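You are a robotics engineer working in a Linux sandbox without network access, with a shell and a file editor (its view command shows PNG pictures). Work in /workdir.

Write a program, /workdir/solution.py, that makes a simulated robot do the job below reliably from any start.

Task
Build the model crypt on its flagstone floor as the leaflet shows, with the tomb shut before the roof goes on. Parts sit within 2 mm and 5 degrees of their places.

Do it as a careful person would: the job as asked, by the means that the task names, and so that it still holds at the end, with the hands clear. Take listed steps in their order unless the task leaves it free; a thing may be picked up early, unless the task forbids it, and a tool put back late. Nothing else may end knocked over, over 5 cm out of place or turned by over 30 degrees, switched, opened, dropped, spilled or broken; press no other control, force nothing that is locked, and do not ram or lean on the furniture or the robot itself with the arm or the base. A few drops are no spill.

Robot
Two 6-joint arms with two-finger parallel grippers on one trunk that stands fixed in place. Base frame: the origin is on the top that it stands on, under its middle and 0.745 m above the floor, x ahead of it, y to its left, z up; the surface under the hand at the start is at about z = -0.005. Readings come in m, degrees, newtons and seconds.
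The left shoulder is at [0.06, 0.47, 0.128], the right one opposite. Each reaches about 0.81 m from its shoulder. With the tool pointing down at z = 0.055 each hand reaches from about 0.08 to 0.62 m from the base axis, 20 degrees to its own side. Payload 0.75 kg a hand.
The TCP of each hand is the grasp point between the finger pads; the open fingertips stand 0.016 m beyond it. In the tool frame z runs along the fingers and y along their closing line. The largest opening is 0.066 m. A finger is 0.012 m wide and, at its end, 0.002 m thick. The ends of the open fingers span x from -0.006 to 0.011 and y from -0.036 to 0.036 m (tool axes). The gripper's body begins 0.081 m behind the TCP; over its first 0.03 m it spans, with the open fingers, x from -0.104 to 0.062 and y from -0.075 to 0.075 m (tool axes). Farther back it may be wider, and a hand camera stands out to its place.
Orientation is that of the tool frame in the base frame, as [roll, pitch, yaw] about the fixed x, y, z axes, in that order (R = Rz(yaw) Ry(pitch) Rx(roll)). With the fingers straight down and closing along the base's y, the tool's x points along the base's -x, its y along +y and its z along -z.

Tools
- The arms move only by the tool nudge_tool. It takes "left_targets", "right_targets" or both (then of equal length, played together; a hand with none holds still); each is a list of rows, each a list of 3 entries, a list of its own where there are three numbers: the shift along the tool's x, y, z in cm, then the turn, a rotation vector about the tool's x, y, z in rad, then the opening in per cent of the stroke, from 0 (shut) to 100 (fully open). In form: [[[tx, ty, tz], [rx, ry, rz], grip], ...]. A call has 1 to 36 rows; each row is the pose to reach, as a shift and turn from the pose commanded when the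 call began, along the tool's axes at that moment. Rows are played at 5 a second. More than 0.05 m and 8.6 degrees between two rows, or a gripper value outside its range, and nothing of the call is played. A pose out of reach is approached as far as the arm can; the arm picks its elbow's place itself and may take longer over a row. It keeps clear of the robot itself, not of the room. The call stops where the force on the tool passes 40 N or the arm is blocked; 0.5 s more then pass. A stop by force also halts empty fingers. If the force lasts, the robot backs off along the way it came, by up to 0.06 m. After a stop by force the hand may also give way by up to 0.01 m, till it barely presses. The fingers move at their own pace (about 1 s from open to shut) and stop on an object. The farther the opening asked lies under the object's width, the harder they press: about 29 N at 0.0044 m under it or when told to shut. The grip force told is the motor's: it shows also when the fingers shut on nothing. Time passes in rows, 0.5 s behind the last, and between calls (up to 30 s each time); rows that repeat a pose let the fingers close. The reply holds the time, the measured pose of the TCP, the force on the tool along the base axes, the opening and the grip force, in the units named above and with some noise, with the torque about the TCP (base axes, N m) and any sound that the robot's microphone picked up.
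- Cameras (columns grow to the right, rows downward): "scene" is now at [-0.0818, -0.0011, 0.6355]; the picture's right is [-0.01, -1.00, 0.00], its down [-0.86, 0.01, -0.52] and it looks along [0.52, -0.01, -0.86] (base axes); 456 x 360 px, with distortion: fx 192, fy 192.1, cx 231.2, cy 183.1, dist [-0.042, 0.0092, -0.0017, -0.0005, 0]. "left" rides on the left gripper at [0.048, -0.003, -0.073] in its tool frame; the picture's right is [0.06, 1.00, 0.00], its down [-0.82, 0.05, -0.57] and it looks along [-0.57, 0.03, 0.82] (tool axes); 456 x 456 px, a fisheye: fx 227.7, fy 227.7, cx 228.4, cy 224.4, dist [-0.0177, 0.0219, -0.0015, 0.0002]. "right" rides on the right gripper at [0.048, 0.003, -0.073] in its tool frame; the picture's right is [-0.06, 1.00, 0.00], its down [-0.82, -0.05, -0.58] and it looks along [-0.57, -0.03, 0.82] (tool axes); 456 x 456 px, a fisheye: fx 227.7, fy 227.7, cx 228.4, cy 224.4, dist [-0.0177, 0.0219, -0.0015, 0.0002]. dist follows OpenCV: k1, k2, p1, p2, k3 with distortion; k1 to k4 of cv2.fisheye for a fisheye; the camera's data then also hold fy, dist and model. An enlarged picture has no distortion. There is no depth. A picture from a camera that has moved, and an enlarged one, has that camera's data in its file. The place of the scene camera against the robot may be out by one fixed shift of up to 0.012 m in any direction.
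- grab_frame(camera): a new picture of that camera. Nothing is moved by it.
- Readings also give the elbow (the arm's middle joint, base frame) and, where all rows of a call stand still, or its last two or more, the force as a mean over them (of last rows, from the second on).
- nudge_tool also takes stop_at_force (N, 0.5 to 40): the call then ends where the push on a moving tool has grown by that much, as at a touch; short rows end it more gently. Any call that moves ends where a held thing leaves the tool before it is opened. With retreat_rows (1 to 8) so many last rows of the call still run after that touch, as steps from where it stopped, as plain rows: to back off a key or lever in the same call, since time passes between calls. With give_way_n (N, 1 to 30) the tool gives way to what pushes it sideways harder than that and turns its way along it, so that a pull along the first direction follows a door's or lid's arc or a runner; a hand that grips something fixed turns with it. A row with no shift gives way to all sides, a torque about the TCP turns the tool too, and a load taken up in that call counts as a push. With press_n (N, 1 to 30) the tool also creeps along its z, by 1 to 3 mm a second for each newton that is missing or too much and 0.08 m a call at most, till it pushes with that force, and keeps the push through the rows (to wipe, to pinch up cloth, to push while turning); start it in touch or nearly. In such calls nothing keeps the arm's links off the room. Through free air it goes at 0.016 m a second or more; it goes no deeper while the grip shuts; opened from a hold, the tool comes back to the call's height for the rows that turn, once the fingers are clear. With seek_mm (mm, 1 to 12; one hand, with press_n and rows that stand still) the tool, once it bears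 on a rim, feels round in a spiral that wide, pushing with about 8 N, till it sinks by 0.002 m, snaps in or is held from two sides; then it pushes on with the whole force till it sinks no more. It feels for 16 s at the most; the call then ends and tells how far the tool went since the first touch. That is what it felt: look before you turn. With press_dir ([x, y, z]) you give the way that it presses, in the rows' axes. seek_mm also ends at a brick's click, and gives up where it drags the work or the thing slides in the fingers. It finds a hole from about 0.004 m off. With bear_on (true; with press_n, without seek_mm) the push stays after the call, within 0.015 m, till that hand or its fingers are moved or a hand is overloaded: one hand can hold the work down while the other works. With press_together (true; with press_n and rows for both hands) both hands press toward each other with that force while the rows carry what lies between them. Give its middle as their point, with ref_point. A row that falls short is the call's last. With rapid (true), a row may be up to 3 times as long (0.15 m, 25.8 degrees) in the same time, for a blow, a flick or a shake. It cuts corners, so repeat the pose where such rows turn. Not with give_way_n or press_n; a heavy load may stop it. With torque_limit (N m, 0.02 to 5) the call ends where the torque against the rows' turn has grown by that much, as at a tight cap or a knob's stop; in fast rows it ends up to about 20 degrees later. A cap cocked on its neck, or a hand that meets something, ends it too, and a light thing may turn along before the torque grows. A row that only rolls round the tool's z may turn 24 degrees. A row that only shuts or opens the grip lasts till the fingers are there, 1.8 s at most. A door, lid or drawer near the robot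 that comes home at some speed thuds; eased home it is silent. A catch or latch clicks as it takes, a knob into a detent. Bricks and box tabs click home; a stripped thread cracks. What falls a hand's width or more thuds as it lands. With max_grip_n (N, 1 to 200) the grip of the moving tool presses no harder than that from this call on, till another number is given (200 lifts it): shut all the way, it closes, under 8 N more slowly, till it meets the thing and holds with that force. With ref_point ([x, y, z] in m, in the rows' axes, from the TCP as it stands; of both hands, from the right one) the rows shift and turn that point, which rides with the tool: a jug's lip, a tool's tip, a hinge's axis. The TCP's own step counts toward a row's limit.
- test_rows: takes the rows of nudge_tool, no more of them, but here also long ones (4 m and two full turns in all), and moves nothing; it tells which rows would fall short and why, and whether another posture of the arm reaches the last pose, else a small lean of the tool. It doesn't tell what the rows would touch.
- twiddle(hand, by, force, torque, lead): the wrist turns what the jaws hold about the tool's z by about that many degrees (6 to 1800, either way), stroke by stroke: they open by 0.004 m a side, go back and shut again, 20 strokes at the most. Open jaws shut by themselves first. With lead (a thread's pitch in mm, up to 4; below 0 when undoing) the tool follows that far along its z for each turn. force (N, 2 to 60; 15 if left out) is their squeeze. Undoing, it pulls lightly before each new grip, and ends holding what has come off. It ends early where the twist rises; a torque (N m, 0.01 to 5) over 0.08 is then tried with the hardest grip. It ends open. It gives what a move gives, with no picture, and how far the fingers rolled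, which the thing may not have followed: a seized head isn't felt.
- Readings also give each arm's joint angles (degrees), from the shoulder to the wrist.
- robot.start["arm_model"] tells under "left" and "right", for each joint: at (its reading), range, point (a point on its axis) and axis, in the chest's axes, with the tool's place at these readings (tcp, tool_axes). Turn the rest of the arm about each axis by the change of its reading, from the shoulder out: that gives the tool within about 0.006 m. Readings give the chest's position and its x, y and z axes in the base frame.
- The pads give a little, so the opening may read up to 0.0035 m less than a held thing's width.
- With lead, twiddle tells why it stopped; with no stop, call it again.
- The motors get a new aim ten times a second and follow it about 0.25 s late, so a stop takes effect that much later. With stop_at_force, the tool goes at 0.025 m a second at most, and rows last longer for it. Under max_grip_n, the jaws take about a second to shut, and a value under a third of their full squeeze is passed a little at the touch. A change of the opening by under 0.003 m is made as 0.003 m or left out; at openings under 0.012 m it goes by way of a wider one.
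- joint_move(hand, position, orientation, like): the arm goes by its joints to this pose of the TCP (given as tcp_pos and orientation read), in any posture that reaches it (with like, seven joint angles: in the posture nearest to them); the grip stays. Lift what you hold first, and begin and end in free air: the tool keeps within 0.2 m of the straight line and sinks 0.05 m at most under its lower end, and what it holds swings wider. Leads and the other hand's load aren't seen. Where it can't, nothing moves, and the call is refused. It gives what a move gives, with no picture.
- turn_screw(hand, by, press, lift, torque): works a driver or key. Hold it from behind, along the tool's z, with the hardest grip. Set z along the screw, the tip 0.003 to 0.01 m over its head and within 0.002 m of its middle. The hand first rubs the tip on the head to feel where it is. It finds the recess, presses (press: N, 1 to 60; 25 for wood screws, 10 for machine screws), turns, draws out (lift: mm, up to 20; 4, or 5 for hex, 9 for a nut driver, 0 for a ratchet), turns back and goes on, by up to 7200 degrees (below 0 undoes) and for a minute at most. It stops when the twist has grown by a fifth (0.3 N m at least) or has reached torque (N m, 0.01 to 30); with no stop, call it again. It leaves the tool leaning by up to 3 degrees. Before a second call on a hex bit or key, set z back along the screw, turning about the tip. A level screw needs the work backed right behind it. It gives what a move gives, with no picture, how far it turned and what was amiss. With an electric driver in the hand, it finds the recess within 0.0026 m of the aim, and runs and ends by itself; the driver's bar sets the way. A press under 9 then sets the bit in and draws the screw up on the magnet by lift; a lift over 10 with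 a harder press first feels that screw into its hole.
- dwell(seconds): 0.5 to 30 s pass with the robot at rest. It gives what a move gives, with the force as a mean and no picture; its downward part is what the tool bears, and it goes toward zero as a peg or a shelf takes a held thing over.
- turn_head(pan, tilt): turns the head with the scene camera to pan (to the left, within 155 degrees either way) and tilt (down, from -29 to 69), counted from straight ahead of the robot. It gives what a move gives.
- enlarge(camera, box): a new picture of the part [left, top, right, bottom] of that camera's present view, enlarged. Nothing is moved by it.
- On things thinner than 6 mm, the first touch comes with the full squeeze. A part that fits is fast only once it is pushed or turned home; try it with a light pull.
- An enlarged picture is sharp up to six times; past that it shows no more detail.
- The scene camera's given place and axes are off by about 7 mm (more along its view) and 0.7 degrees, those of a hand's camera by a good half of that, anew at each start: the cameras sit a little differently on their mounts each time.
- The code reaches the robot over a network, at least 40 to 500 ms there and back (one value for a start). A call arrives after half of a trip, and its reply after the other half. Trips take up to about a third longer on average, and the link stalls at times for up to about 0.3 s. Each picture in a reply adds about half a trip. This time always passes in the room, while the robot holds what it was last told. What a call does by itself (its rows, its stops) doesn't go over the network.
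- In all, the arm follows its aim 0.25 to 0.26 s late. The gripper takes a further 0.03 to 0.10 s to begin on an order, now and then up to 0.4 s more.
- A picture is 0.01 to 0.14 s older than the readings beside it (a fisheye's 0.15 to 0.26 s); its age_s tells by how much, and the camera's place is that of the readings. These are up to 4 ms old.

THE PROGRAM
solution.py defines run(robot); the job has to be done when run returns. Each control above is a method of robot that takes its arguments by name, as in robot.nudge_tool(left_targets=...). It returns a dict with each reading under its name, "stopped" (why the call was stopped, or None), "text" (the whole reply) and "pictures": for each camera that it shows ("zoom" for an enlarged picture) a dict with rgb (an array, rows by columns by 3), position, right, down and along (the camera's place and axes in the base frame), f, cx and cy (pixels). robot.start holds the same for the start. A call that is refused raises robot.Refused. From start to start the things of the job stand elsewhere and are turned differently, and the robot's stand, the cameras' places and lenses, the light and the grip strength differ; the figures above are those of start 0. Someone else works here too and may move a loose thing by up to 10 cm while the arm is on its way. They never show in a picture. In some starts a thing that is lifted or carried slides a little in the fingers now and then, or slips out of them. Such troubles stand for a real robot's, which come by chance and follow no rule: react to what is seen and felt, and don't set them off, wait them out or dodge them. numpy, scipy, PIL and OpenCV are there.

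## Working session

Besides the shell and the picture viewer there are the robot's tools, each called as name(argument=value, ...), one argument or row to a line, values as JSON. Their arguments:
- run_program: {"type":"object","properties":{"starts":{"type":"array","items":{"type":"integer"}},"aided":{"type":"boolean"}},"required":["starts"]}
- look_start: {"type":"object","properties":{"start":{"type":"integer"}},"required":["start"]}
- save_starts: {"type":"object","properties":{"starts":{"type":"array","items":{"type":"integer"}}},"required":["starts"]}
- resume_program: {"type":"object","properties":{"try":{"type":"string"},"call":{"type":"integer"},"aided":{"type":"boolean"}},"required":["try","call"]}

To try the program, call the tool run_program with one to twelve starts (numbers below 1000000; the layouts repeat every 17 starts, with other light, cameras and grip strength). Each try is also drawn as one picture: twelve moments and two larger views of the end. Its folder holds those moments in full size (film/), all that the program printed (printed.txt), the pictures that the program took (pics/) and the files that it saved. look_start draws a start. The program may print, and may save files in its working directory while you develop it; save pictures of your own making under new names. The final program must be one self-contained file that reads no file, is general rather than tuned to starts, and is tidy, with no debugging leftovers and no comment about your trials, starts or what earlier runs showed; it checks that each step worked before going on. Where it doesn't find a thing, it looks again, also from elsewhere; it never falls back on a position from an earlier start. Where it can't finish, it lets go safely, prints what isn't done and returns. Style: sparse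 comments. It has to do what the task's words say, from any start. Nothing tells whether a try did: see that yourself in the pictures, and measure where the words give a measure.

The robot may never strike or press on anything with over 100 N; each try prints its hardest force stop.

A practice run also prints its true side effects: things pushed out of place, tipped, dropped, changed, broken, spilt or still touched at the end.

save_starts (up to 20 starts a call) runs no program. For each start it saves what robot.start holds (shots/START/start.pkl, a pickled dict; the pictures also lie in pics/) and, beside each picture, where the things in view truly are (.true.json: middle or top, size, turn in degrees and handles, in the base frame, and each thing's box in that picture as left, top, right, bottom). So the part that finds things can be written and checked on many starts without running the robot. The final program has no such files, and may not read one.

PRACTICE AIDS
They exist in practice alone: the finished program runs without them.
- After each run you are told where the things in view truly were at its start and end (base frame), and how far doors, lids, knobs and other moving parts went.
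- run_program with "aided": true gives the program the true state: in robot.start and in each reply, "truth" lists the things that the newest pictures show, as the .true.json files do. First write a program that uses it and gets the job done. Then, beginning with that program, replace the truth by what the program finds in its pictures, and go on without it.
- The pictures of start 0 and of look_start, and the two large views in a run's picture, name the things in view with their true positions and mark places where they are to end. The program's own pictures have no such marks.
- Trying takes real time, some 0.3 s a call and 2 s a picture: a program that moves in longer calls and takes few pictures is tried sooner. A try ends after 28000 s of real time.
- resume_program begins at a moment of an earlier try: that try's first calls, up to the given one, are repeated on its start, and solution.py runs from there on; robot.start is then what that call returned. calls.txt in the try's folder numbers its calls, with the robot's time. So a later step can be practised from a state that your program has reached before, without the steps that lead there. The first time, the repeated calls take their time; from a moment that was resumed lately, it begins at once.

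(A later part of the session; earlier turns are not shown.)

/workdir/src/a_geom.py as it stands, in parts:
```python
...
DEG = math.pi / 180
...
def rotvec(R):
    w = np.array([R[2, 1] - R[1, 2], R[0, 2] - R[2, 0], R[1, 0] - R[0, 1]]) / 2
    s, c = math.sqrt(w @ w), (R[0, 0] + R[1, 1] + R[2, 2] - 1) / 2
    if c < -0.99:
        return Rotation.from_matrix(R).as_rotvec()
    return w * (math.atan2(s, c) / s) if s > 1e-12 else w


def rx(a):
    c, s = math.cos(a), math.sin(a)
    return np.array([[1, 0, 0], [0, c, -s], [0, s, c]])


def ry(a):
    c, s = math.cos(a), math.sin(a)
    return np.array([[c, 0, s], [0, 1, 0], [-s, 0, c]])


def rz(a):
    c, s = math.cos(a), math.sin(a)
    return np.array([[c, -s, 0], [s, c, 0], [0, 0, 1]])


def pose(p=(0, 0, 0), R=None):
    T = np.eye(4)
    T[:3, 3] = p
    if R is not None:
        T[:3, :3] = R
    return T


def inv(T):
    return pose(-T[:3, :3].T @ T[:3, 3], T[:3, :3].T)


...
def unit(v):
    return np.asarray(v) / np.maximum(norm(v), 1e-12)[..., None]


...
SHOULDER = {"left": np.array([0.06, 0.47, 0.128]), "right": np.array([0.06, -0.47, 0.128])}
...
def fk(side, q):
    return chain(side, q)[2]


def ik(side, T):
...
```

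run_program(
  starts=[15],
  aided=true,
)

```text
start 15: the program ran to its end; ended at 304 s after 304 calls; force stops 0; side effects: none; picture: runs/005_start15/film.png
truly, at the start (base frame, m): crypt floor middle [0.333, -0.102, 0.014], turned -8.0 degrees; crypt pillar middle [0.136, 0.103, 0.007], turned 146.0 degrees; crypt pillar middle [0.267, 0.014, 0.041], turned -95.0 degrees; crypt pillar middle [0.132, 0.054, 0.007], turned -44.0 degrees; crypt pillar middle [0.194, -0.005, 0.041], turned -104.0 degrees; crypt pillar middle [0.165, 0.16, 0.032], turned 77.0 degrees; crypt pillar middle [0.132, -0.163, 0.007], turned 115.0 degrees; plain wall middle [0.46, 0.138, 0.039], turned -92.0 degrees; window wall middle [0.314, -0.287, 0.039], turned -92.0 degrees; window wall middle [0.41, 0.14, 0.039], turned -92.0 degrees; plain wall middle [0.264, -0.286, 0.039], turned -92.0 degrees; barred wall middle [0.36, 0.141, 0.039], turned -92.0 degrees; door wall middle [0.214, -0.284, 0.039], turned -92.0 degrees; stone tomb middle [0.325, 0.278, 0.016], turned -92.0 degrees; tomb lid middle [0.396, 0.239, 0.016], turned -165.0 degrees; stone well middle [0.196, 0.316, 0.017], turned -19.0 degrees
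truly, at the end (base frame, m): crypt floor middle [0.333, -0.102, 0.014], turned -8.0 degrees; crypt pillar middle [0.136, 0.103, 0.007], turned 146.0 degrees; crypt pillar middle [0.267, 0.014, 0.041], turned -95.0 degrees; crypt pillar middle [0.132, 0.054, 0.007], turned -44.0 degrees; crypt pillar middle [0.194, -0.005, 0.041], turned -104.0 degrees; crypt pillar middle [0.165, 0.16, 0.032], turned 77.0 degrees; crypt pillar middle [0.132, -0.163, 0.007], turned 115.0 degrees; plain wall middle [0.46, 0.138, 0.039], turned -92.0 degrees; window wall middle [0.314, -0.287, 0.039], turned -92.0 degrees; window wall middle [0.41, 0.14, 0.039], turned -92.0 degrees; plain wall middle [0.264, -0.286, 0.039], turned -92.0 degrees; barred wall middle [0.36, 0.141, 0.039], turned -92.0 degrees; door wall middle [0.214, -0.284, 0.039], turned -92.0 degrees; stone tomb middle [0.325, 0.278, 0.016], turned -92.0 degrees; tomb lid middle [0.396, 0.239, 0.016], turned -165.0 degrees; stone well middle [0.196, 0.316, 0.017], turned -19.0 degrees
dwell 1.8 [ 0.04  0.45  0.91 -0.15  0.15 -0.13] [0.3271, -0.1241, 0.112] [52.4, 18.9, 0.0, 86.8, -0.2, 75.9, 2.2] [52.39 18.88 86.78 -0.15 75.85  2.23]
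dwell 3.0 [ 0.04  0.47  0.88 -0.25  0.16 -0.1 ] [0.3274, -0.1242, 0.112] [52.4, 18.9, 0.0, 86.8, -0.2, 75.9, 2.2] [52.4  18.9  86.75 -0.25 75.86  2.26]
dwell 4.6 [ 0.04  0.47  0.88 -0.25  0.16 -0.1 ] [0.3274, -0.1242, 0.112] [52.4, 18.9, 0.0, 86.8, -0.2, 75.9, 2.2] [52.4  18.9  86.75 -0.25 75.86  2.26]
dwell 10.3 [ 0.05  0.48  0.86 -0.25  0.17 -0.09] [0.3274, -0.1241, 0.112] [52.4, 18.9, 0.0, 86.8, -0.2, 75.9, 2.2] [52.4  18.91 86.73 -0.25 75.87  2.26]
dwell 157.9 [ 0.36  0.43  1.29 -0.1   0.28  0.3 ] [0.4437, -0.0021, 0.1165] [50.7, 37.2, 0.0, 58.7, -0.2, 61.2, 0.6] [50.73 37.16 58.73 -0.28 61.11  0.71]
dwell 159.1 [ 0.36  0.43  1.28 -0.11  0.09  0.3 ] [0.4441, -0.0016, 0.1168] [50.7, 37.2, 0.0, 58.6, -0.2, 61.0, 0.6] [50.73 37.16 58.73 -0.28 60.91  0.72]
dwell 160.7 [ 0.36  0.43  1.28 -0.11  0.09  0.3 ] [0.4441, -0.0016, 0.1168] [50.7, 37.2, 0.0, 58.6, -0.2, 61.0, 0.6] [50.73 37.16 58.73 -0.28 60.91  0.72]
dwell 166.4 [ 0.36  0.43  1.28 -0.11  0.09  0.3 ] [0.4441, -0.0016, 0.1168] [50.7, 37.2, 0.0, 58.6, -0.2, 61.0, 0.6] [50.73 37.16 58.73 -0.28 60.91  0.72]
```

```bash
cd /workdir; python3 -c "
import pickle,numpy as np
np.set_printoptions(linewidth=200,suppress=True,precision=2)
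L=pickle.load(open('runs/005_start15/o.pkl','rb'))
D=np.pi/180
print('  ',np.array([e['a'] for e in L[:21]]))
for k in range(12):
    s=L[k*21:k*21+21]; j=s[0]['j']
    print(j,'',np.array([(e['q'][j]-e['qc'][j])/D+e['a'] for e in s]))
for k in (0,1):
  s=L[k*21:k*21+21]
  for j in range(6): print(j,'',np.array([(e['q'][j]-e['qc'][j])/D for e in s]))
  print(np.array([e['r']['right_ft_force'] for e in s]).T)
"
```

```text
   [ 0.5  1.   1.5  2.   2.1  2.2  2.   1.7  1.4  1.1  0.8  0.5  0.  -1.  -2.  -1.7 -1.4 -1.1 -0.8 -0.4  0. ]
0  [ 0.1   0.71  1.16  1.67  1.67  1.86  1.86  1.85  1.57  1.42  1.37  0.83  0.37 -0.8  -1.59 -1.59 -1.59 -1.43 -1.1  -0.8  -0.28]
1  [ 0.68  1.55  1.78  2.28  2.32  2.43  2.43  2.41  2.39  2.39  2.36  2.38  1.93  0.76 -0.28 -0.29 -0.32 -0.26 -0.27 -0.17  0.52]
2  [ 0.76  1.27  1.53  2.28  2.39  2.32  2.28  2.3   2.31  2.1   1.81  1.22  0.95  0.09 -0.56 -0.6  -0.58 -0.52 -0.52 -0.33  0.36]
3  [ 0.36  0.67  1.18  1.5   2.01  2.01  2.01  1.92  1.51  1.29  0.98  0.37  0.06 -0.78 -1.92 -1.92 -1.51 -1.41 -1.09 -0.58 -0.25]
4  [ 0.33  1.03  1.77  1.67  1.67  1.98  2.15  1.89  1.39  0.83  0.75  0.42 -0.21 -1.03 -2.32 -2.26 -1.91 -1.08 -1.08 -0.47 -0.18]
5  [ 0.11  0.41  0.78  1.5   1.96  1.96  1.96  1.76  1.76  1.04  1.04  0.62  0.03 -0.66 -2.01 -1.82 -1.75 -1.36 -1.36 -0.88 -0.2 ]
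0  [ 0.32  0.8   1.07  1.78  1.84  1.89  1.89  1.89  1.8   1.41  1.09  0.7   0.23 -0.74 -1.81 -1.83 -1.68 -1.31 -1.17 -0.68 -0.15]
1  [0.91 1.73 1.86 2.51 2.67 2.76 2.77 2.76 2.82 2.82 2.8  2.76 2.13 1.24 0.21 0.22 0.21 0.23 0.2  0.21 0.6 ]
2  [ 0.63  0.94  1.53  2.15  2.61  2.71  2.74  2.17  2.21  1.73  1.05  0.98  0.98 -0.3  -0.98 -1.06 -0.99 -0.66 -0.52 -0.11  0.5 ]
3  [ 0.17  0.54  1.27  1.82  1.82  1.82  1.82  1.94  1.46  1.46  1.07  0.75  0.27 -0.84 -1.73 -1.67 -1.73 -1.06 -0.69 -0.69 -0.27]
4  [ 0.29  1.37  1.56  2.02  1.92  2.35  2.3   1.43  1.54  1.22  0.68  1.01  0.84 -1.11 -1.36 -1.34 -0.86 -0.86 -0.32 -0.4   0.12]
5  [ 0.39  0.52  1.25  1.67  1.67  1.67  1.8   1.8   1.41  1.41  1.22  0.3   0.03 -0.54 -1.78 -1.78 -1.78 -1.27 -1.26 -0.85 -0.46]
0  [-0.4  -0.29 -0.34 -0.33 -0.43 -0.34 -0.14  0.15  0.17  0.32  0.57  0.33  0.37  0.2   0.41  0.11 -0.19 -0.33 -0.3  -0.4  -0.28]
1  [0.51 0.42 0.45 0.45 0.45 0.42 0.42 0.53 0.55 0.6  0.54 0.58 0.53 0.6  0.57 0.54 0.58 0.54 0.54 0.56 0.55]
2  [0.85 0.95 0.87 0.89 0.89 0.92 0.92 0.79 0.84 0.73 0.83 0.78 0.86 0.8  0.79 0.83 0.78 0.84 0.82 0.83 0.82]
3  [-0.15 -0.04  0.06  0.06  0.06  0.06  0.06  0.07  0.17  0.16 -0.25 -0.16 -0.15 -0.06 -0.07 -0.06 -0.06 -0.06 -0.05 -0.05 -0.04]
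4  [ 0.04  0.03 -0.02 -0.04 -0.04 -0.03 -0.03  0.28  0.11  0.16  0.04 -0.06  0.01 -0.39 -0.46 -0.48 -0.36 -0.38 -0.16 -0.09  0.14]
5  [ 0.04  0.02  0.14  0.06  0.06  0.04  0.04  0.03  0.02 -0.12 -0.07 -0.13 -0.19 -0.18 -0.07  0.12  0.12  0.08  0.11  0.01  0.03]
[[-2.6 -2.  -2.7 -0.9 -1.8 -1.4 -2.1 -4.3 -2.5 -3.3 -2.9 -1.2 -3.   1.9  1.5  0.9 -0.2  0.5 -1.3 -0.7 -2.1]
 [-3.8 -3.4 -4.2 -2.4 -2.8 -3.2 -3.2 -4.7 -3.  -3.1 -3.3 -1.5 -3.8  3.   2.7 -1.  -1.1 -0.7 -0.8 -1.8 -3.2]
 [-0.8 -0.2  1.2  0.7 -0.9  0.1 -0.5 -0.5 -0.4  0.5 -0.5  0.4 -0.3  1.4  1.3  0.9 -0.9  0.7  1.  -0.2  0.1]]
0  [-0.29 -0.3  -0.26 -0.27 -0.16 -0.15 -0.15 -0.18 -0.16 -0.18 -0.18 -0.17 -0.18 -0.14 -0.21 -0.16 -0.13 -0.13 -0.12 -0.14 -0.19]
1  [0.18 0.55 0.28 0.28 0.22 0.23 0.43 0.71 0.99 1.29 1.56 1.88 1.93 1.76 1.72 1.41 1.08 0.84 0.53 0.23 0.52]
2  [0.88 0.83 0.86 0.77 0.77 0.7  0.7  0.79 0.79 0.8  0.84 0.79 0.79 0.81 0.71 0.74 0.78 0.7  0.73 0.65 0.72]
3  [-0.04 -0.01 -0.   -0.08 -0.08 -0.08 -0.08 -0.07  0.05  0.03  0.03  0.05  0.02  0.07  0.13  0.12 -0.09  0.02  0.02  0.    0.05]
4  [-0.05  0.12 -0.15 -0.04 -0.19 -0.23 -0.23  0.01  0.12 -0.09 -0.1   0.33  0.18  0.13  0.27 -0.05 -0.16 -0.03 -0.06 -0.48 -0.04]
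5  [ 0.02 -0.2  -0.16 -0.05  0.06  0.07  0.07  0.03  0.13  0.01  0.01  0.02  0.02  0.04 -0.04  0.01  0.09  0.06  0.08  0.06 -0.  ]
[[-2.2 -4.7 -2.2 -1.7 -1.2 -0.8  0.7 -2.8 -2.5  2.6  0.9 -0.1  0.4  2.   1.7  2.7  0.4 -1.2 -3.   0.  -0.8]
 [-3.6 -6.2 -3.9 -3.5 -2.9 -1.5 -1.1 -4.7 -2.   2.3  1.5 -0.9 -0.9  1.4  3.   2.3  0.2  0.1 -3.5 -1.5 -3. ]
 [ 0.7 -1.5  0.4  1.2  1.1  1.4  0.1 -0.1 -1.6 -1.3 -1.7 -3.2 -2.8 -3.5 -2.  -2.   0.1 -0.3 -0.2  1.7  0.4]]
```

```bash
cd /workdir; cat > dev/exp2.py <<'E'
import pickle,time
np.set_printoptions(linewidth=220,suppress=True,precision=2)
def run(robot):
    h='right'; log=[]
    def rd(r): return pose(r[h+'_tcp_pos'],Rotation.from_euler('xyz',r[h+'_orientation'],degrees=True).as_matrix())
    P,yaw,tilt=[0.36,-0.09,0.16],50,0
    T=pose(P,rz(yaw*DEG)@ry((180-tilt)*DEG))
    r=robot.joint_move(hand=h,position=list(P),orientation=Rotation.from_matrix(T[:3,:3]).as_euler('xyz',degrees=True).tolist())
    S={'cmd':T}; q0=ik(h,T)
    def go(qs,**k):
        rows=[]
        for a in qs:
            N=fk(h,q0+np.array(a)*DEG); D=inv(S['cmd'])@N
            rows.append([(D[:3,3]*100).tolist(),rotvec(D[:3,:3]).tolist(),100])
        r=robot.nudge_tool(right_targets=rows,**k); S['cmd']=N
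        return (ik(h,rd(r))-q0)/DEG
    o=np.ones(6)
    t=time.time()
    print('zero nudges'); print(np.array([go([0*o]*2) for k in range(8)]).T)
    print('tiny nudges'); print(np.array([go([0.02*o*(k%2)]) for k in range(8)]).T)
    go([-2*o]); go([-1*o,0*o])
    print('0.05 steps'); print(np.array([go([0.05*o*k])-0.05*k for k in range(24)]).T)
    print('repeat up 2 rows'); print(np.array([go([-3*o,-3*o,-1.5*o,0*o,0*o]) for k in range(8)]).T)
    print('repeat up slow'); print(np.array([go([-3*o,-3*o]+[-a*o for a in (1.5,1,.7,.5,.35,.25,.17,.1,.05,0.02,0,0)]) for k in range(8)]).T)
    print('then dwell');print(np.array([(ik(h,rd(robot.dwell(seconds=0.5)))-q0)/DEG for k in range(3)]).T)
    go([3*o]); go([1*o,0*o])
    print('-0.1 steps'); print(np.array([go([-0.1*o*k])+0.1*k for k in range(24)]).T)
    print('dither'); print(np.array([go([a*o*(-1)**k for a in (1.5,-1.3,1.1,-.9,.8,-.7,.6,-.5,.4,-.3,.2,-.1,0)]) for k in range(8)]).T)
    print(time.time()-t)
    print(' \n'*800)
E
cat src/a_geom.py dev/exp2.py > solution.py
```

```text
(no output)
```

run_program(
  starts=[15,14],
  aided=true,
)

```text
start 15: the program crashed; ended at 40 s after 44 calls; force stops 0; side effects: none; picture: runs/006_start15/film.png
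truly, at the start (base frame, m): crypt floor middle [0.333, -0.102, 0.014], turned -8.0 degrees; crypt pillar middle [0.136, 0.103, 0.007], turned 146.0 degrees; crypt pillar middle [0.267, 0.014, 0.041], turned -95.0 degrees; crypt pillar middle [0.132, 0.054, 0.007], turned -44.0 degrees; crypt pillar middle [0.194, -0.005, 0.041], turned -104.0 degrees; crypt pillar middle [0.165, 0.16, 0.032], turned 77.0 degrees; crypt pillar middle [0.132, -0.163, 0.007], turned 115.0 degrees; plain wall middle [0.46, 0.138, 0.039], turned -92.0 degrees; window wall middle [0.314, -0.287, 0.039], turned -92.0 degrees; window wall middle [0.41, 0.14, 0.039], turned -92.0 degrees; plain wall middle [0.264, -0.286, 0.039], turned -92.0 degrees; barred wall middle [0.36, 0.141, 0.039], turned -92.0 degrees; door wall middle [0.214, -0.284, 0.039], turned -92.0 degrees; stone tomb middle [0.325, 0.278, 0.016], turned -92.0 degrees; tomb lid middle [0.396, 0.239, 0.016], turned -165.0 degrees; stone well middle [0.196, 0.316, 0.017], turned -19.0 degrees
truly, at the end (base frame, m): crypt floor middle [0.333, -0.102, 0.014], turned -8.0 degrees; crypt pillar middle [0.136, 0.103, 0.007], turned 146.0 degrees; crypt pillar middle [0.267, 0.014, 0.041], turned -95.0 degrees; crypt pillar middle [0.132, 0.054, 0.007], turned -44.0 degrees; crypt pillar middle [0.194, -0.005, 0.041], turned -104.0 degrees; crypt pillar middle [0.165, 0.16, 0.032], turned 77.0 degrees; crypt pillar middle [0.132, -0.163, 0.007], turned 115.0 degrees; plain wall middle [0.46, 0.138, 0.039], turned -92.0 degrees; window wall middle [0.314, -0.287, 0.039], turned -92.0 degrees; window wall middle [0.41, 0.14, 0.039], turned -92.0 degrees; plain wall middle [0.264, -0.286, 0.039], turned -92.0 degrees;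 barred wall middle [0.36, 0.141, 0.039], turned -92.0 degrees; door wall middle [0.214, -0.284, 0.039], turned -92.0 degrees; stone tomb middle [0.325, 0.278, 0.016], turned -92.0 degrees; tomb lid middle [0.396, 0.239, 0.016], turned -165.0 degrees; stone well middle [0.196, 0.316, 0.017], turned -19.0 degrees
zero nudges
[[0.07 0.07 0.07 0.07 0.07 0.07 0.07 0.07]
 [0.48 0.48 0.48 0.48 0.48 0.48 0.48 0.48]
 [0.98 0.98 0.98 0.98 0.98 0.98 0.98 0.98]
 [0.05 0.05 0.05 0.05 0.05 0.05 0.05 0.05]
 [0.04 0.04 0.04 0.04 0.04 0.04 0.04 0.04]
 [0.06 0.06 0.06 0.06 0.06 0.06 0.06 0.06]]
tiny nudges
[[ 0.07  0.07  0.03  0.03  0.03  0.04  0.04  0.04]
 [ 0.48  0.49  0.42  0.42  0.42  0.49  0.49  0.49]
 [ 0.98  0.96  1.1   1.1   1.1   0.99  1.01  0.99]
 [ 0.05  0.05  0.04  0.04  0.04  0.04  0.04  0.04]
 [ 0.04  0.05 -0.13 -0.13 -0.13 -0.28 -0.3  -0.28]
 [ 0.06  0.07  0.03  0.03  0.03  0.03  0.03  0.03]]
0.05 steps
[[-0.34 -0.41 -0.43 -0.44 -0.45 -0.36 -0.31 -0.32 -0.3  -0.31 -0.37 -0.32 -0.35 -0.35 -0.27 -0.31 -0.35 -0.32 -0.33 -0.37 -0.27 -0.3  -0.33 -0.24]
 [ 0.56  0.51  0.51  0.49  0.51  0.53  0.56  0.55  0.54  0.56  0.57  0.47  0.38  0.4   0.46  0.64  0.64  0.63  0.58  0.68  0.63  0.61  0.69  0.66]
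 [-0.12  0.13  0.16  0.21  0.32  0.24  0.21  0.26  0.2   0.1   0.21  0.3   0.48  0.45  0.39  0.28  0.15  0.16  0.15  0.06  0.08  0.22  0.12  0.2 ]
 [-0.29 -0.23 -0.17 -0.22 -0.06 -0.1  -0.14 -0.09 -0.14 -0.08 -0.13 -0.06 -0.11 -0.05 -0.09 -0.12 -0.07 -0.11 -0.16 -0.09 -0.13 -0.18 -0.21 -0.25]
 [-0.13 -0.19 -0.07 -0.15 -0.04  0.07 -0.08  0.03 -0.24 -0.02 -0.3  -0.25 -0.48 -0.33 -0.27  0.   -0.22 -0.07 -0.16  0.08 -0.15 -0.41 -0.15 -0.34]
 [-0.13 -0.1  -0.13 -0.14 -0.15 -0.07 -0.01 -0.13 -0.21 -0.12 -0.18 -0.04 -0.07 -0.18 -0.09 -0.14 -0.08 -0.15 -0.16 -0.19 -0.1  -0.13 -0.05  0.03]]
repeat up 2 rows
Traceback (most recent call last):
  File "solution.py", line 155, in run
    print('repeat up 2 rows'); print(np.array([go([-3*o,-3*o,-1.5*o,0*o,0*o]) for k in range(8)]).T)
                                               ~~^^^^^^^^^^^^^^^^^^^^^^^^^^^^
  File "solution.py", line 147, in go
    r=robot.nudge_tool(right_targets=rows,**k); S['cmd']=N
Refused: row 1 steps farther than a row can; nothing moved

start 14: the program crashed; ended at 35 s after 44 calls; force stops 0; side effects: none; picture: runs/006_start14/film.png
truly, at the start (base frame, m): crypt floor middle [0.427, 0.025, 0.01], turned -174.0 degrees; crypt pillar middle [0.151, 0.138, 0.003], turned -23.0 degrees; crypt pillar middle [0.223, 0.002, 0.012], turned -154.0 degrees; crypt pillar middle [0.351, 0.251, 0.025], turned 0.0 degrees; crypt pillar middle [0.227, 0.038, 0.037], turned 73.0 degrees; crypt pillar middle [0.291, -0.006, 0.012], turned -170.0 degrees; crypt pillar middle [0.284, 0.098, 0.012], turned 43.0 degrees; plain wall middle [0.479, 0.206, 0.035], turned -90.0 degrees; window wall middle [0.35, -0.224, 0.035], turned -90.0 degrees; window wall middle [0.429, 0.206, 0.035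], turned -90.0 degrees; plain wall middle [0.3, -0.224, 0.035], turned -90.0 degrees; barred wall middle [0.379, 0.206, 0.035], turned -90.0 degrees; door wall middle [0.25, -0.224, 0.035], turned -90.0 degrees; stone tomb middle [0.326, 0.366, 0.012], turned 70.0 degrees; tomb lid middle [0.45, 0.359, 0.012], turned 138.0 degrees; stone well middle [0.127, 0.306, 0.004], turned -144.0 degrees
truly, at the end (base frame, m): crypt floor middle [0.427, 0.025, 0.01], turned -174.0 degrees; crypt pillar middle [0.151, 0.138, 0.003], turned -23.0 degrees; crypt pillar middle [0.223, 0.002, 0.012], turned -154.0 degrees; crypt pillar middle [0.351, 0.251, 0.025], turned 0.0 degrees; crypt pillar middle [0.227, 0.038, 0.037], turned 73.0 degrees; crypt pillar middle [0.291, -0.006, 0.012], turned -170.0 degrees; crypt pillar middle [0.284, 0.098, 0.012], turned 43.0 degrees; plain wall middle [0.479, 0.206, 0.035], turned -90.0 degrees; window wall middle [0.35, -0.224, 0.035], turned -90.0 degrees; window wall middle [0.429, 0.206, 0.035], turned -90.0 degrees; plain wall middle [0.3, -0.224, 0.035], turned -90.0 degrees; barred wall middle [0.379, 0.206, 0.035], turned -90.0 degrees; door wall middle [0.25, -0.224, 0.035], turned -90.0 degrees; stone tomb middle [0.326, 0.366, 0.012], turned 70.0 degrees; tomb lid middle [0.45, 0.359, 0.012], turned 138.0 degrees; stone well middle [0.127, 0.306, 0.004], turned -144.0 degrees
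zero nudges
[[-0.09 -0.09 -0.09 -0.09 -0.09 -0.09 -0.09 -0.09]
 [ 0.4   0.4   0.4   0.4   0.4   0.4   0.4   0.4 ]
 [ 1.22  1.22  1.22  1.22  1.22  1.22  1.22  1.22]
 [ 0.06  0.06  0.06  0.06  0.06  0.06  0.06  0.06]
 [ 0.07  0.07  0.07  0.07  0.07  0.07  0.07  0.07]
 [ 0.31  0.31  0.31  0.31  0.31  0.31  0.31  0.31]]
tiny nudges
[[-0.09 -0.09 -0.06 -0.06 -0.06 -0.06 -0.07 -0.06]
 [ 0.4   0.4   0.42  0.42  0.42  0.42  0.43  0.43]
 [ 1.22  1.22  1.08  1.08  1.08  1.08  1.06  1.06]
 [ 0.06  0.06  0.06  0.06  0.06  0.06  0.06  0.05]
 [ 0.07  0.07  0.1   0.1   0.1   0.1   0.11  0.01]
 [ 0.31  0.31  0.34  0.34  0.34  0.34  0.33  0.33]]
0.05 steps
[[-0.29 -0.26 -0.3  -0.3  -0.34 -0.31 -0.19 -0.1  -0.17 -0.22 -0.2  -0.08 -0.12 -0.19 -0.23 -0.2  -0.22 -0.26 -0.21 -0.14 -0.2  -0.24 -0.21 -0.28]
 [ 0.52  0.56  0.45  0.54  0.45  0.44  0.39  0.52  0.76  0.71  0.63  0.6   0.63  0.75  0.76  0.67  0.6   0.67  0.56  0.56  0.77  0.71  0.68  0.72]
 [-0.31 -0.29  0.12  0.14  0.36  0.71  0.61  0.65  0.52  0.47  0.44  0.36  0.22  0.29  0.14  0.15  0.41  0.33  0.37  0.24  0.13  0.11  0.14  0.06]
 [ 0.02 -0.13 -0.18 -0.01 -0.06 -0.1  -0.14 -0.17 -0.1  -0.15 -0.21 -0.25 -0.2  -0.03 -0.08 -0.13 -0.18 -0.11 -0.15 -0.2  -0.02 -0.07 -0.12  0.05]
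 [ 0.48  0.38 -0.07  0.07 -0.21 -0.5  -0.3  -0.13  0.21  0.16 -0.17 -0.02 -0.16 -0.01  0.08 -0.19 -0.54 -0.17 -0.26 -0.28  0.05 -0.01 -0.26  0.12]
 [-0.09 -0.06 -0.09 -0.11 -0.15 -0.12  0.11  0.19  0.02 -0.03 -0.11  0.01 -0.04 -0.11 -0.15 -0.12 -0.15 -0.19 -0.14 -0.07 -0.13 -0.17 -0.15 -0.21]]
repeat up 2 rows
Traceback (most recent call last):
  File "solution.py", line 155, in run
    print('repeat up 2 rows'); print(np.array([go([-3*o,-3*o,-1.5*o,0*o,0*o]) for k in range(8)]).T)
                                               ~~^^^^^^^^^^^^^^^^^^^^^^^^^^^^
  File "solution.py", line 147, in go
    r=robot.nudge_tool(right_targets=rows,**k); S['cmd']=N
Refused: row 1 steps farther than a row can; nothing moved
```

```bash
cd /workdir; cat runs/00[67]*/printed.txt | grep -v '^ $'
```

```text
zero nudges
[[-0.09 -0.09 -0.09 -0.09 -0.09 -0.09 -0.09 -0.09]
 [ 0.4   0.4   0.4   0.4   0.4   0.4   0.4   0.4 ]
 [ 1.22  1.22  1.22  1.22  1.22  1.22  1.22  1.22]
 [ 0.06  0.06  0.06  0.06  0.06  0.06  0.06  0.06]
 [ 0.07  0.07  0.07  0.07  0.07  0.07  0.07  0.07]
 [ 0.31  0.31  0.31  0.31  0.31  0.31  0.31  0.31]]
tiny nudges
[[-0.09 -0.09 -0.06 -0.06 -0.06 -0.06 -0.07 -0.06]
 [ 0.4   0.4   0.42  0.42  0.42  0.42  0.43  0.43]
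 [ 1.22  1.22  1.08  1.08  1.08  1.08  1.06  1.06]
 [ 0.06  0.06  0.06  0.06  0.06  0.06  0.06  0.05]
 [ 0.07  0.07  0.1   0.1   0.1   0.1   0.11  0.01]
 [ 0.31  0.31  0.34  0.34  0.34  0.34  0.33  0.33]]
0.05 steps
[[-0.29 -0.26 -0.3  -0.3  -0.34 -0.31 -0.19 -0.1  -0.17 -0.22 -0.2  -0.08 -0.12 -0.19 -0.23 -0.2  -0.22 -0.26 -0.21 -0.14 -0.2  -0.24 -0.21 -0.28]
 [ 0.52  0.56  0.45  0.54  0.45  0.44  0.39  0.52  0.76  0.71  0.63  0.6   0.63  0.75  0.76  0.67  0.6   0.67  0.56  0.56  0.77  0.71  0.68  0.72]
 [-0.31 -0.29  0.12  0.14  0.36  0.71  0.61  0.65  0.52  0.47  0.44  0.36  0.22  0.29  0.14  0.15  0.41  0.33  0.37  0.24  0.13  0.11  0.14  0.06]
 [ 0.02 -0.13 -0.18 -0.01 -0.06 -0.1  -0.14 -0.17 -0.1  -0.15 -0.21 -0.25 -0.2  -0.03 -0.08 -0.13 -0.18 -0.11 -0.15 -0.2  -0.02 -0.07 -0.12  0.05]
 [ 0.48  0.38 -0.07  0.07 -0.21 -0.5  -0.3  -0.13  0.21  0.16 -0.17 -0.02 -0.16 -0.01  0.08 -0.19 -0.54 -0.17 -0.26 -0.28  0.05 -0.01 -0.26  0.12]
 [-0.09 -0.06 -0.09 -0.11 -0.15 -0.12  0.11  0.19  0.02 -0.03 -0.11  0.01 -0.04 -0.11 -0.15 -0.12 -0.15 -0.19 -0.14 -0.07 -0.13 -0.17 -0.15 -0.21]]
repeat up 2 rows
Traceback (most recent call last):
  File "solution.py", line 155, in run
    print('repeat up 2 rows'); print(np.array([go([-3*o,-3*o,-1.5*o,0*o,0*o]) for k in range(8)]).T)
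                                               ~~^^^^^^^^^^^^^^^^^^^^^^^^^^^^
  File "solution.py", line 147, in go
    r=robot.nudge_tool(right_targets=rows,**k); S['cmd']=N
Refused: row 1 steps farther than a row can; nothing moved
zero nudges
[[0.07 0.07 0.07 0.07 0.07 0.07 0.07 0.07]
 [0.48 0.48 0.48 0.48 0.48 0.48 0.48 0.48]
 [0.98 0.98 0.98 0.98 0.98 0.98 0.98 0.98]
 [0.05 0.05 0.05 0.05 0.05 0.05 0.05 0.05]
 [0.04 0.04 0.04 0.04 0.04 0.04 0.04 0.04]
 [0.06 0.06 0.06 0.06 0.06 0.06 0.06 0.06]]
tiny nudges
[[ 0.07  0.07  0.03  0.03  0.03  0.04  0.04  0.04]
 [ 0.48  0.49  0.42  0.42  0.42  0.49  0.49  0.49]
 [ 0.98  0.96  1.1   1.1   1.1   0.99  1.01  0.99]
 [ 0.05  0.05  0.04  0.04  0.04  0.04  0.04  0.04]
 [ 0.04  0.05 -0.13 -0.13 -0.13 -0.28 -0.3  -0.28]
 [ 0.06  0.07  0.03  0.03  0.03  0.03  0.03  0.03]]
0.05 steps
[[-0.34 -0.41 -0.43 -0.44 -0.45 -0.36 -0.31 -0.32 -0.3  -0.31 -0.37 -0.32 -0.35 -0.35 -0.27 -0.31 -0.35 -0.32 -0.33 -0.37 -0.27 -0.3  -0.33 -0.24]
 [ 0.56  0.51  0.51  0.49  0.51  0.53  0.56  0.55  0.54  0.56  0.57  0.47  0.38  0.4   0.46  0.64  0.64  0.63  0.58  0.68  0.63  0.61  0.69  0.66]
 [-0.12  0.13  0.16  0.21  0.32  0.24  0.21  0.26  0.2   0.1   0.21  0.3   0.48  0.45  0.39  0.28  0.15  0.16  0.15  0.06  0.08  0.22  0.12  0.2 ]
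 [-0.29 -0.23 -0.17 -0.22 -0.06 -0.1  -0.14 -0.09 -0.14 -0.08 -0.13 -0.06 -0.11 -0.05 -0.09 -0.12 -0.07 -0.11 -0.16 -0.09 -0.13 -0.18 -0.21 -0.25]
 [-0.13 -0.19 -0.07 -0.15 -0.04  0.07 -0.08  0.03 -0.24 -0.02 -0.3  -0.25 -0.48 -0.33 -0.27  0.   -0.22 -0.07 -0.16  0.08 -0.15 -0.41 -0.15 -0.34]
 [-0.13 -0.1  -0.13 -0.14 -0.15 -0.07 -0.01 -0.13 -0.21 -0.12 -0.18 -0.04 -0.07 -0.18 -0.09 -0.14 -0.08 -0.15 -0.16 -0.19 -0.1  -0.13 -0.05  0.03]]
repeat up 2 rows
Traceback (most recent call last):
  File "solution.py", line 155, in run
    print('repeat up 2 rows'); print(np.array([go([-3*o,-3*o,-1.5*o,0*o,0*o]) for k in range(8)]).T)
                                               ~~^^^^^^^^^^^^^^^^^^^^^^^^^^^^
  File "solution.py", line 147, in go
    r=robot.nudge_tool(right_targets=rows,**k); S['cmd']=N
Refused: row 1 steps farther than a row can; nothing moved
```

```bash
cd /workdir; python3 - <<'E'
s=open('dev/exp2.py').read()
i=s.index("    print('zero nudges')")
s=s[:i]+'''    a=np.zeros(6)
    for mask in (np.eye(6)[5],o):
      for step,n in ((0.005,10),(0.01,10),(0.02,10),(0.04,5),(0.1,2),(0.3,1)):
        res=[]
        for k in range(8):
            res.append(go([a+mask*step*(i+1) for i in range(n)])); a=a+mask*step*n; res[-1]-=a
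        print(step,n); print(np.array(res).T[[0,1,2,4] if mask[0] else [4]])
        if mask[0]: go([a*.7,a*.4,0*a,-1*o,-2*o,-o,0*o]); a=0*a
    print(time.time()-t)
    print(' '*2000)
'''
open('dev/exp2.py','w').write(s)
E
cat src/a_geom.py dev/exp2.py > solution.py
```

```text
(no output)
```

run_program(
  starts=[15],
  aided=true,
)

```text
start 15: the program ran to its end; ended at 201 s after 103 calls; force stops 0; side effects: none; picture: runs/007_start15/film.png
truly, at the start (base frame, m): crypt floor middle [0.333, -0.102, 0.014], turned -8.0 degrees; crypt pillar middle [0.136, 0.103, 0.007], turned 146.0 degrees; crypt pillar middle [0.267, 0.014, 0.041], turned -95.0 degrees; crypt pillar middle [0.132, 0.054, 0.007], turned -44.0 degrees; crypt pillar middle [0.194, -0.005, 0.041], turned -104.0 degrees; crypt pillar middle [0.165, 0.16, 0.032], turned 77.0 degrees; crypt pillar middle [0.132, -0.163, 0.007], turned 115.0 degrees; plain wall middle [0.46, 0.138, 0.039], turned -92.0 degrees; window wall middle [0.314, -0.287, 0.039], turned -92.0 degrees; window wall middle [0.41, 0.14, 0.039], turned -92.0 degrees; plain wall middle [0.264, -0.286, 0.039], turned -92.0 degrees; barred wall middle [0.36, 0.141, 0.039], turned -92.0 degrees; door wall middle [0.214, -0.284, 0.039], turned -92.0 degrees; stone tomb middle [0.325, 0.278, 0.016], turned -92.0 degrees; tomb lid middle [0.396, 0.239, 0.016], turned -165.0 degrees; stone well middle [0.196, 0.316, 0.017], turned -19.0 degrees
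truly, at the end (base frame, m): crypt floor middle [0.333, -0.102, 0.014], turned -8.0 degrees; crypt pillar middle [0.136, 0.103, 0.007], turned 146.0 degrees; crypt pillar middle [0.267, 0.014, 0.041], turned -95.0 degrees; crypt pillar middle [0.132, 0.054, 0.007], turned -44.0 degrees; crypt pillar middle [0.194, -0.005, 0.041], turned -104.0 degrees; crypt pillar middle [0.165, 0.16, 0.032], turned 77.0 degrees; crypt pillar middle [0.132, -0.163, 0.007], turned 115.0 degrees; plain wall middle [0.46, 0.138, 0.039], turned -92.0 degrees; window wall middle [0.314, -0.287, 0.039], turned -92.0 degrees; window wall middle [0.41, 0.14, 0.039], turned -92.0 degrees; plain wall middle [0.264, -0.286, 0.039], turned -92.0 degrees; barred wall middle [0.36, 0.141, 0.039], turned -92.0 degrees; door wall middle [0.214, -0.284, 0.039], turned -92.0 degrees; stone tomb middle [0.325, 0.278, 0.016], turned -92.0 degrees; tomb lid middle [0.396, 0.239, 0.016], turned -165.0 degrees; stone well middle [0.196, 0.316, 0.017], turned -19.0 degrees
0.19]
 [-0.01  0.25  0.18 -0.16 -0.28 -0.32  0.34 -0.26]]
0.1 2
[[-0.33 -0.36 -0.36 -0.33 -0.34 -0.41 -0.36 -0.49]
 [ 0.32  0.63  0.57  0.4   0.78  0.58  0.49  0.36]
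 [ 0.41  0.14  0.2   0.27  0.31  0.38  0.15  0.21]
 [-0.43  0.13  0.02 -0.19  0.17 -0.11  0.01 -0.25]]
0.3 1
[[-0.58 -0.52 -0.45 -0.54 -0.54 -0.49 -0.51 -0.39]
 [ 0.51  0.6   0.57  0.55  0.41  0.39  0.25  0.81]
 [-0.14 -0.12 -0.11 -0.24  0.09  0.11  0.43  0.01]
 [ 0.33  0.1   0.01 -0.06 -0.17  0.01 -0.4   0.24]]
142.36081099510193
```

```bash
cd /workdir; cat runs/007*/printed.txt | grep -v '^ *$'
```

```text
0.005 10
[[ 0.14  0.04  0.02  0.02 -0.09  0.05  0.15  0.15]]
0.01 10
[[ 0.15  0.15  0.15  0.16  0.15 -0.08 -0.08  0.26]]
0.02 10
[[-0.05 -0.17 -0.04 -0.06  0.29  0.29  0.14  0.27]]
0.04 5
[[ 0.27  0.22  0.22  0.24  0.02 -0.18 -0.18 -0.18]]
0.1 2
[[-0.06  0.02  0.36  0.36  0.36  0.07  0.35  0.29]]
0.3 1
[[-0.13 -0.04  0.31  0.28 -0.09  0.    0.23  0.1 ]]
0.005 10
[[-0.02 -0.07 -0.12 -0.13 -0.22 -0.27 -0.31 -0.31]
 [ 0.68  0.65  0.59  0.51  0.6   0.58  0.57  0.56]
 [ 0.51  0.43  0.41  0.58  0.53  0.54  0.44  0.48]
 [ 0.16  0.13 -0.03 -0.38  0.31  0.18 -0.15 -0.33]]
0.01 10
[[-0.26 -0.35 -0.35 -0.31 -0.31 -0.27 -0.27 -0.32]
 [ 0.31  0.71  0.58  0.55  0.5   0.49  0.46  0.48]
 [ 0.53  0.55  0.41  0.45  0.44  0.23  0.32  0.19]
 [-0.43  0.04 -0.19  0.    0.15 -0.03 -0.09 -0.09]]
0.02 10
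[[-0.4  -0.42 -0.39 -0.33 -0.26 -0.31 -0.25 -0.36]
 [ 0.45  0.61  0.51  0.5   0.47  0.52  0.59  0.38]
 [ 0.94  0.56  0.49  0.26  0.37  0.36  0.44  0.45]
 [-0.1   0.22 -0.02  0.02 -0.17 -0.01 -0.29 -0.29]]
0.04 5
[[-0.42 -0.39 -0.36 -0.23 -0.31 -0.37 -0.37 -0.39]
 [ 0.56  0.71  0.67  0.48  0.44  0.42  0.87  0.69]
 [ 0.05  0.13  0.04  0.25  0.41  0.37  0.33  0.19]
 [-0.01  0.25  0.18 -0.16 -0.28 -0.32  0.34 -0.26]]
0.1 2
[[-0.33 -0.36 -0.36 -0.33 -0.34 -0.41 -0.36 -0.49]
 [ 0.32  0.63  0.57  0.4   0.78  0.58  0.49  0.36]
 [ 0.41  0.14  0.2   0.27  0.31  0.38  0.15  0.21]
 [-0.43  0.13  0.02 -0.19  0.17 -0.11  0.01 -0.25]]
0.3 1
[[-0.58 -0.52 -0.45 -0.54 -0.54 -0.49 -0.51 -0.39]
 [ 0.51  0.6   0.57  0.55  0.41  0.39  0.25  0.81]
 [-0.14 -0.12 -0.11 -0.24  0.09  0.11  0.43  0.01]
 [ 0.33  0.1   0.01 -0.06 -0.17  0.01 -0.4   0.24]]
142.36081099510193
```

```bash
cd /workdir
cat > dev/exp3.py <<'E'
import pickle,time
def run(robot):
    out={'truth':robot.start['truth'],'tiles':[],'hand':[],'fing':[]}
    def jm(h,T): return robot.joint_move(hand=h,position=T[:3,3].tolist(),orientation=Rotation.from_matrix(T[:3,:3]).as_euler('xyz',degrees=True).tolist())
    home={h:pose([0.39,SHOULDER[h][1],0.22],ry(math.pi)) for h in SHOULDER}
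    for h in home: jm(h,home[h])
    robot.turn_head(pan=0,tilt=58); robot.dwell(seconds=0.5)
    s=robot.grab_frame(camera='scene')['pictures']['scene']; out['scene']=s
    for v in (-58,-2,54):
        for u in (-148,-75,-2,71):
            b=[int(s['cx']+u),int(s['cy']+v)]
            out['tiles'].append(robot.enlarge(camera='scene',box=b+[b[0]+76,b[1]+60])['pictures']['zoom'])
    F=np.array([t for t in out['truth'] if t['name']=='crypt floor'][0]['centre'])
    rng=np.random.default_rng(int(F[0]*1e4))
    for h in home:
        az=math.atan2(*(F-SHOULDER[h])[1::-1])
        n=0
        while n<7:
            R=rz(az+rng.uniform(-.3,.3))@ry((180-rng.uniform(0,30))*DEG)@rx(rng.uniform(-.3,.3))@rz(rng.uniform(-2.5,2.5) if n else 0)
            p=F-R@(np.array([0.048,0,-0.073])+unit(np.array([-0.25,0,0.95]))*rng.uniform(.22,.27))
            T=pose(p,R); q=ik(h,T)
            if q is None or q[2]<40*DEG or q[4]<25*DEG or p[2]<0.14 or p[0]>0.42: continue
            r=jm(h,T); r=robot.dwell(seconds=0.5); n+=1
            out['hand'].append((h,r,robot.enlarge(camera=h,box=[110,30,346,266])['pictures']['zoom'],T))
            if n==1:
                for g in (100,60,30,0):
                    r=robot.nudge_tool(**{h+'_targets':[[[0,0,0],[0,0,0],g]]*4})
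                    out['fing'].append((h,r,robot.enlarge(camera=h,box=[128,130,328,330])['pictures']['zoom']))
                robot.nudge_tool(**{h+'_targets':[[[0,0,0],[0,0,0],100]]})
        jm(h,home[h])
    pickle.dump(out,open('o.pkl','wb'))
E
cat src/a_geom.py dev/exp3.py > solution.py
```

```text
(no output)
```

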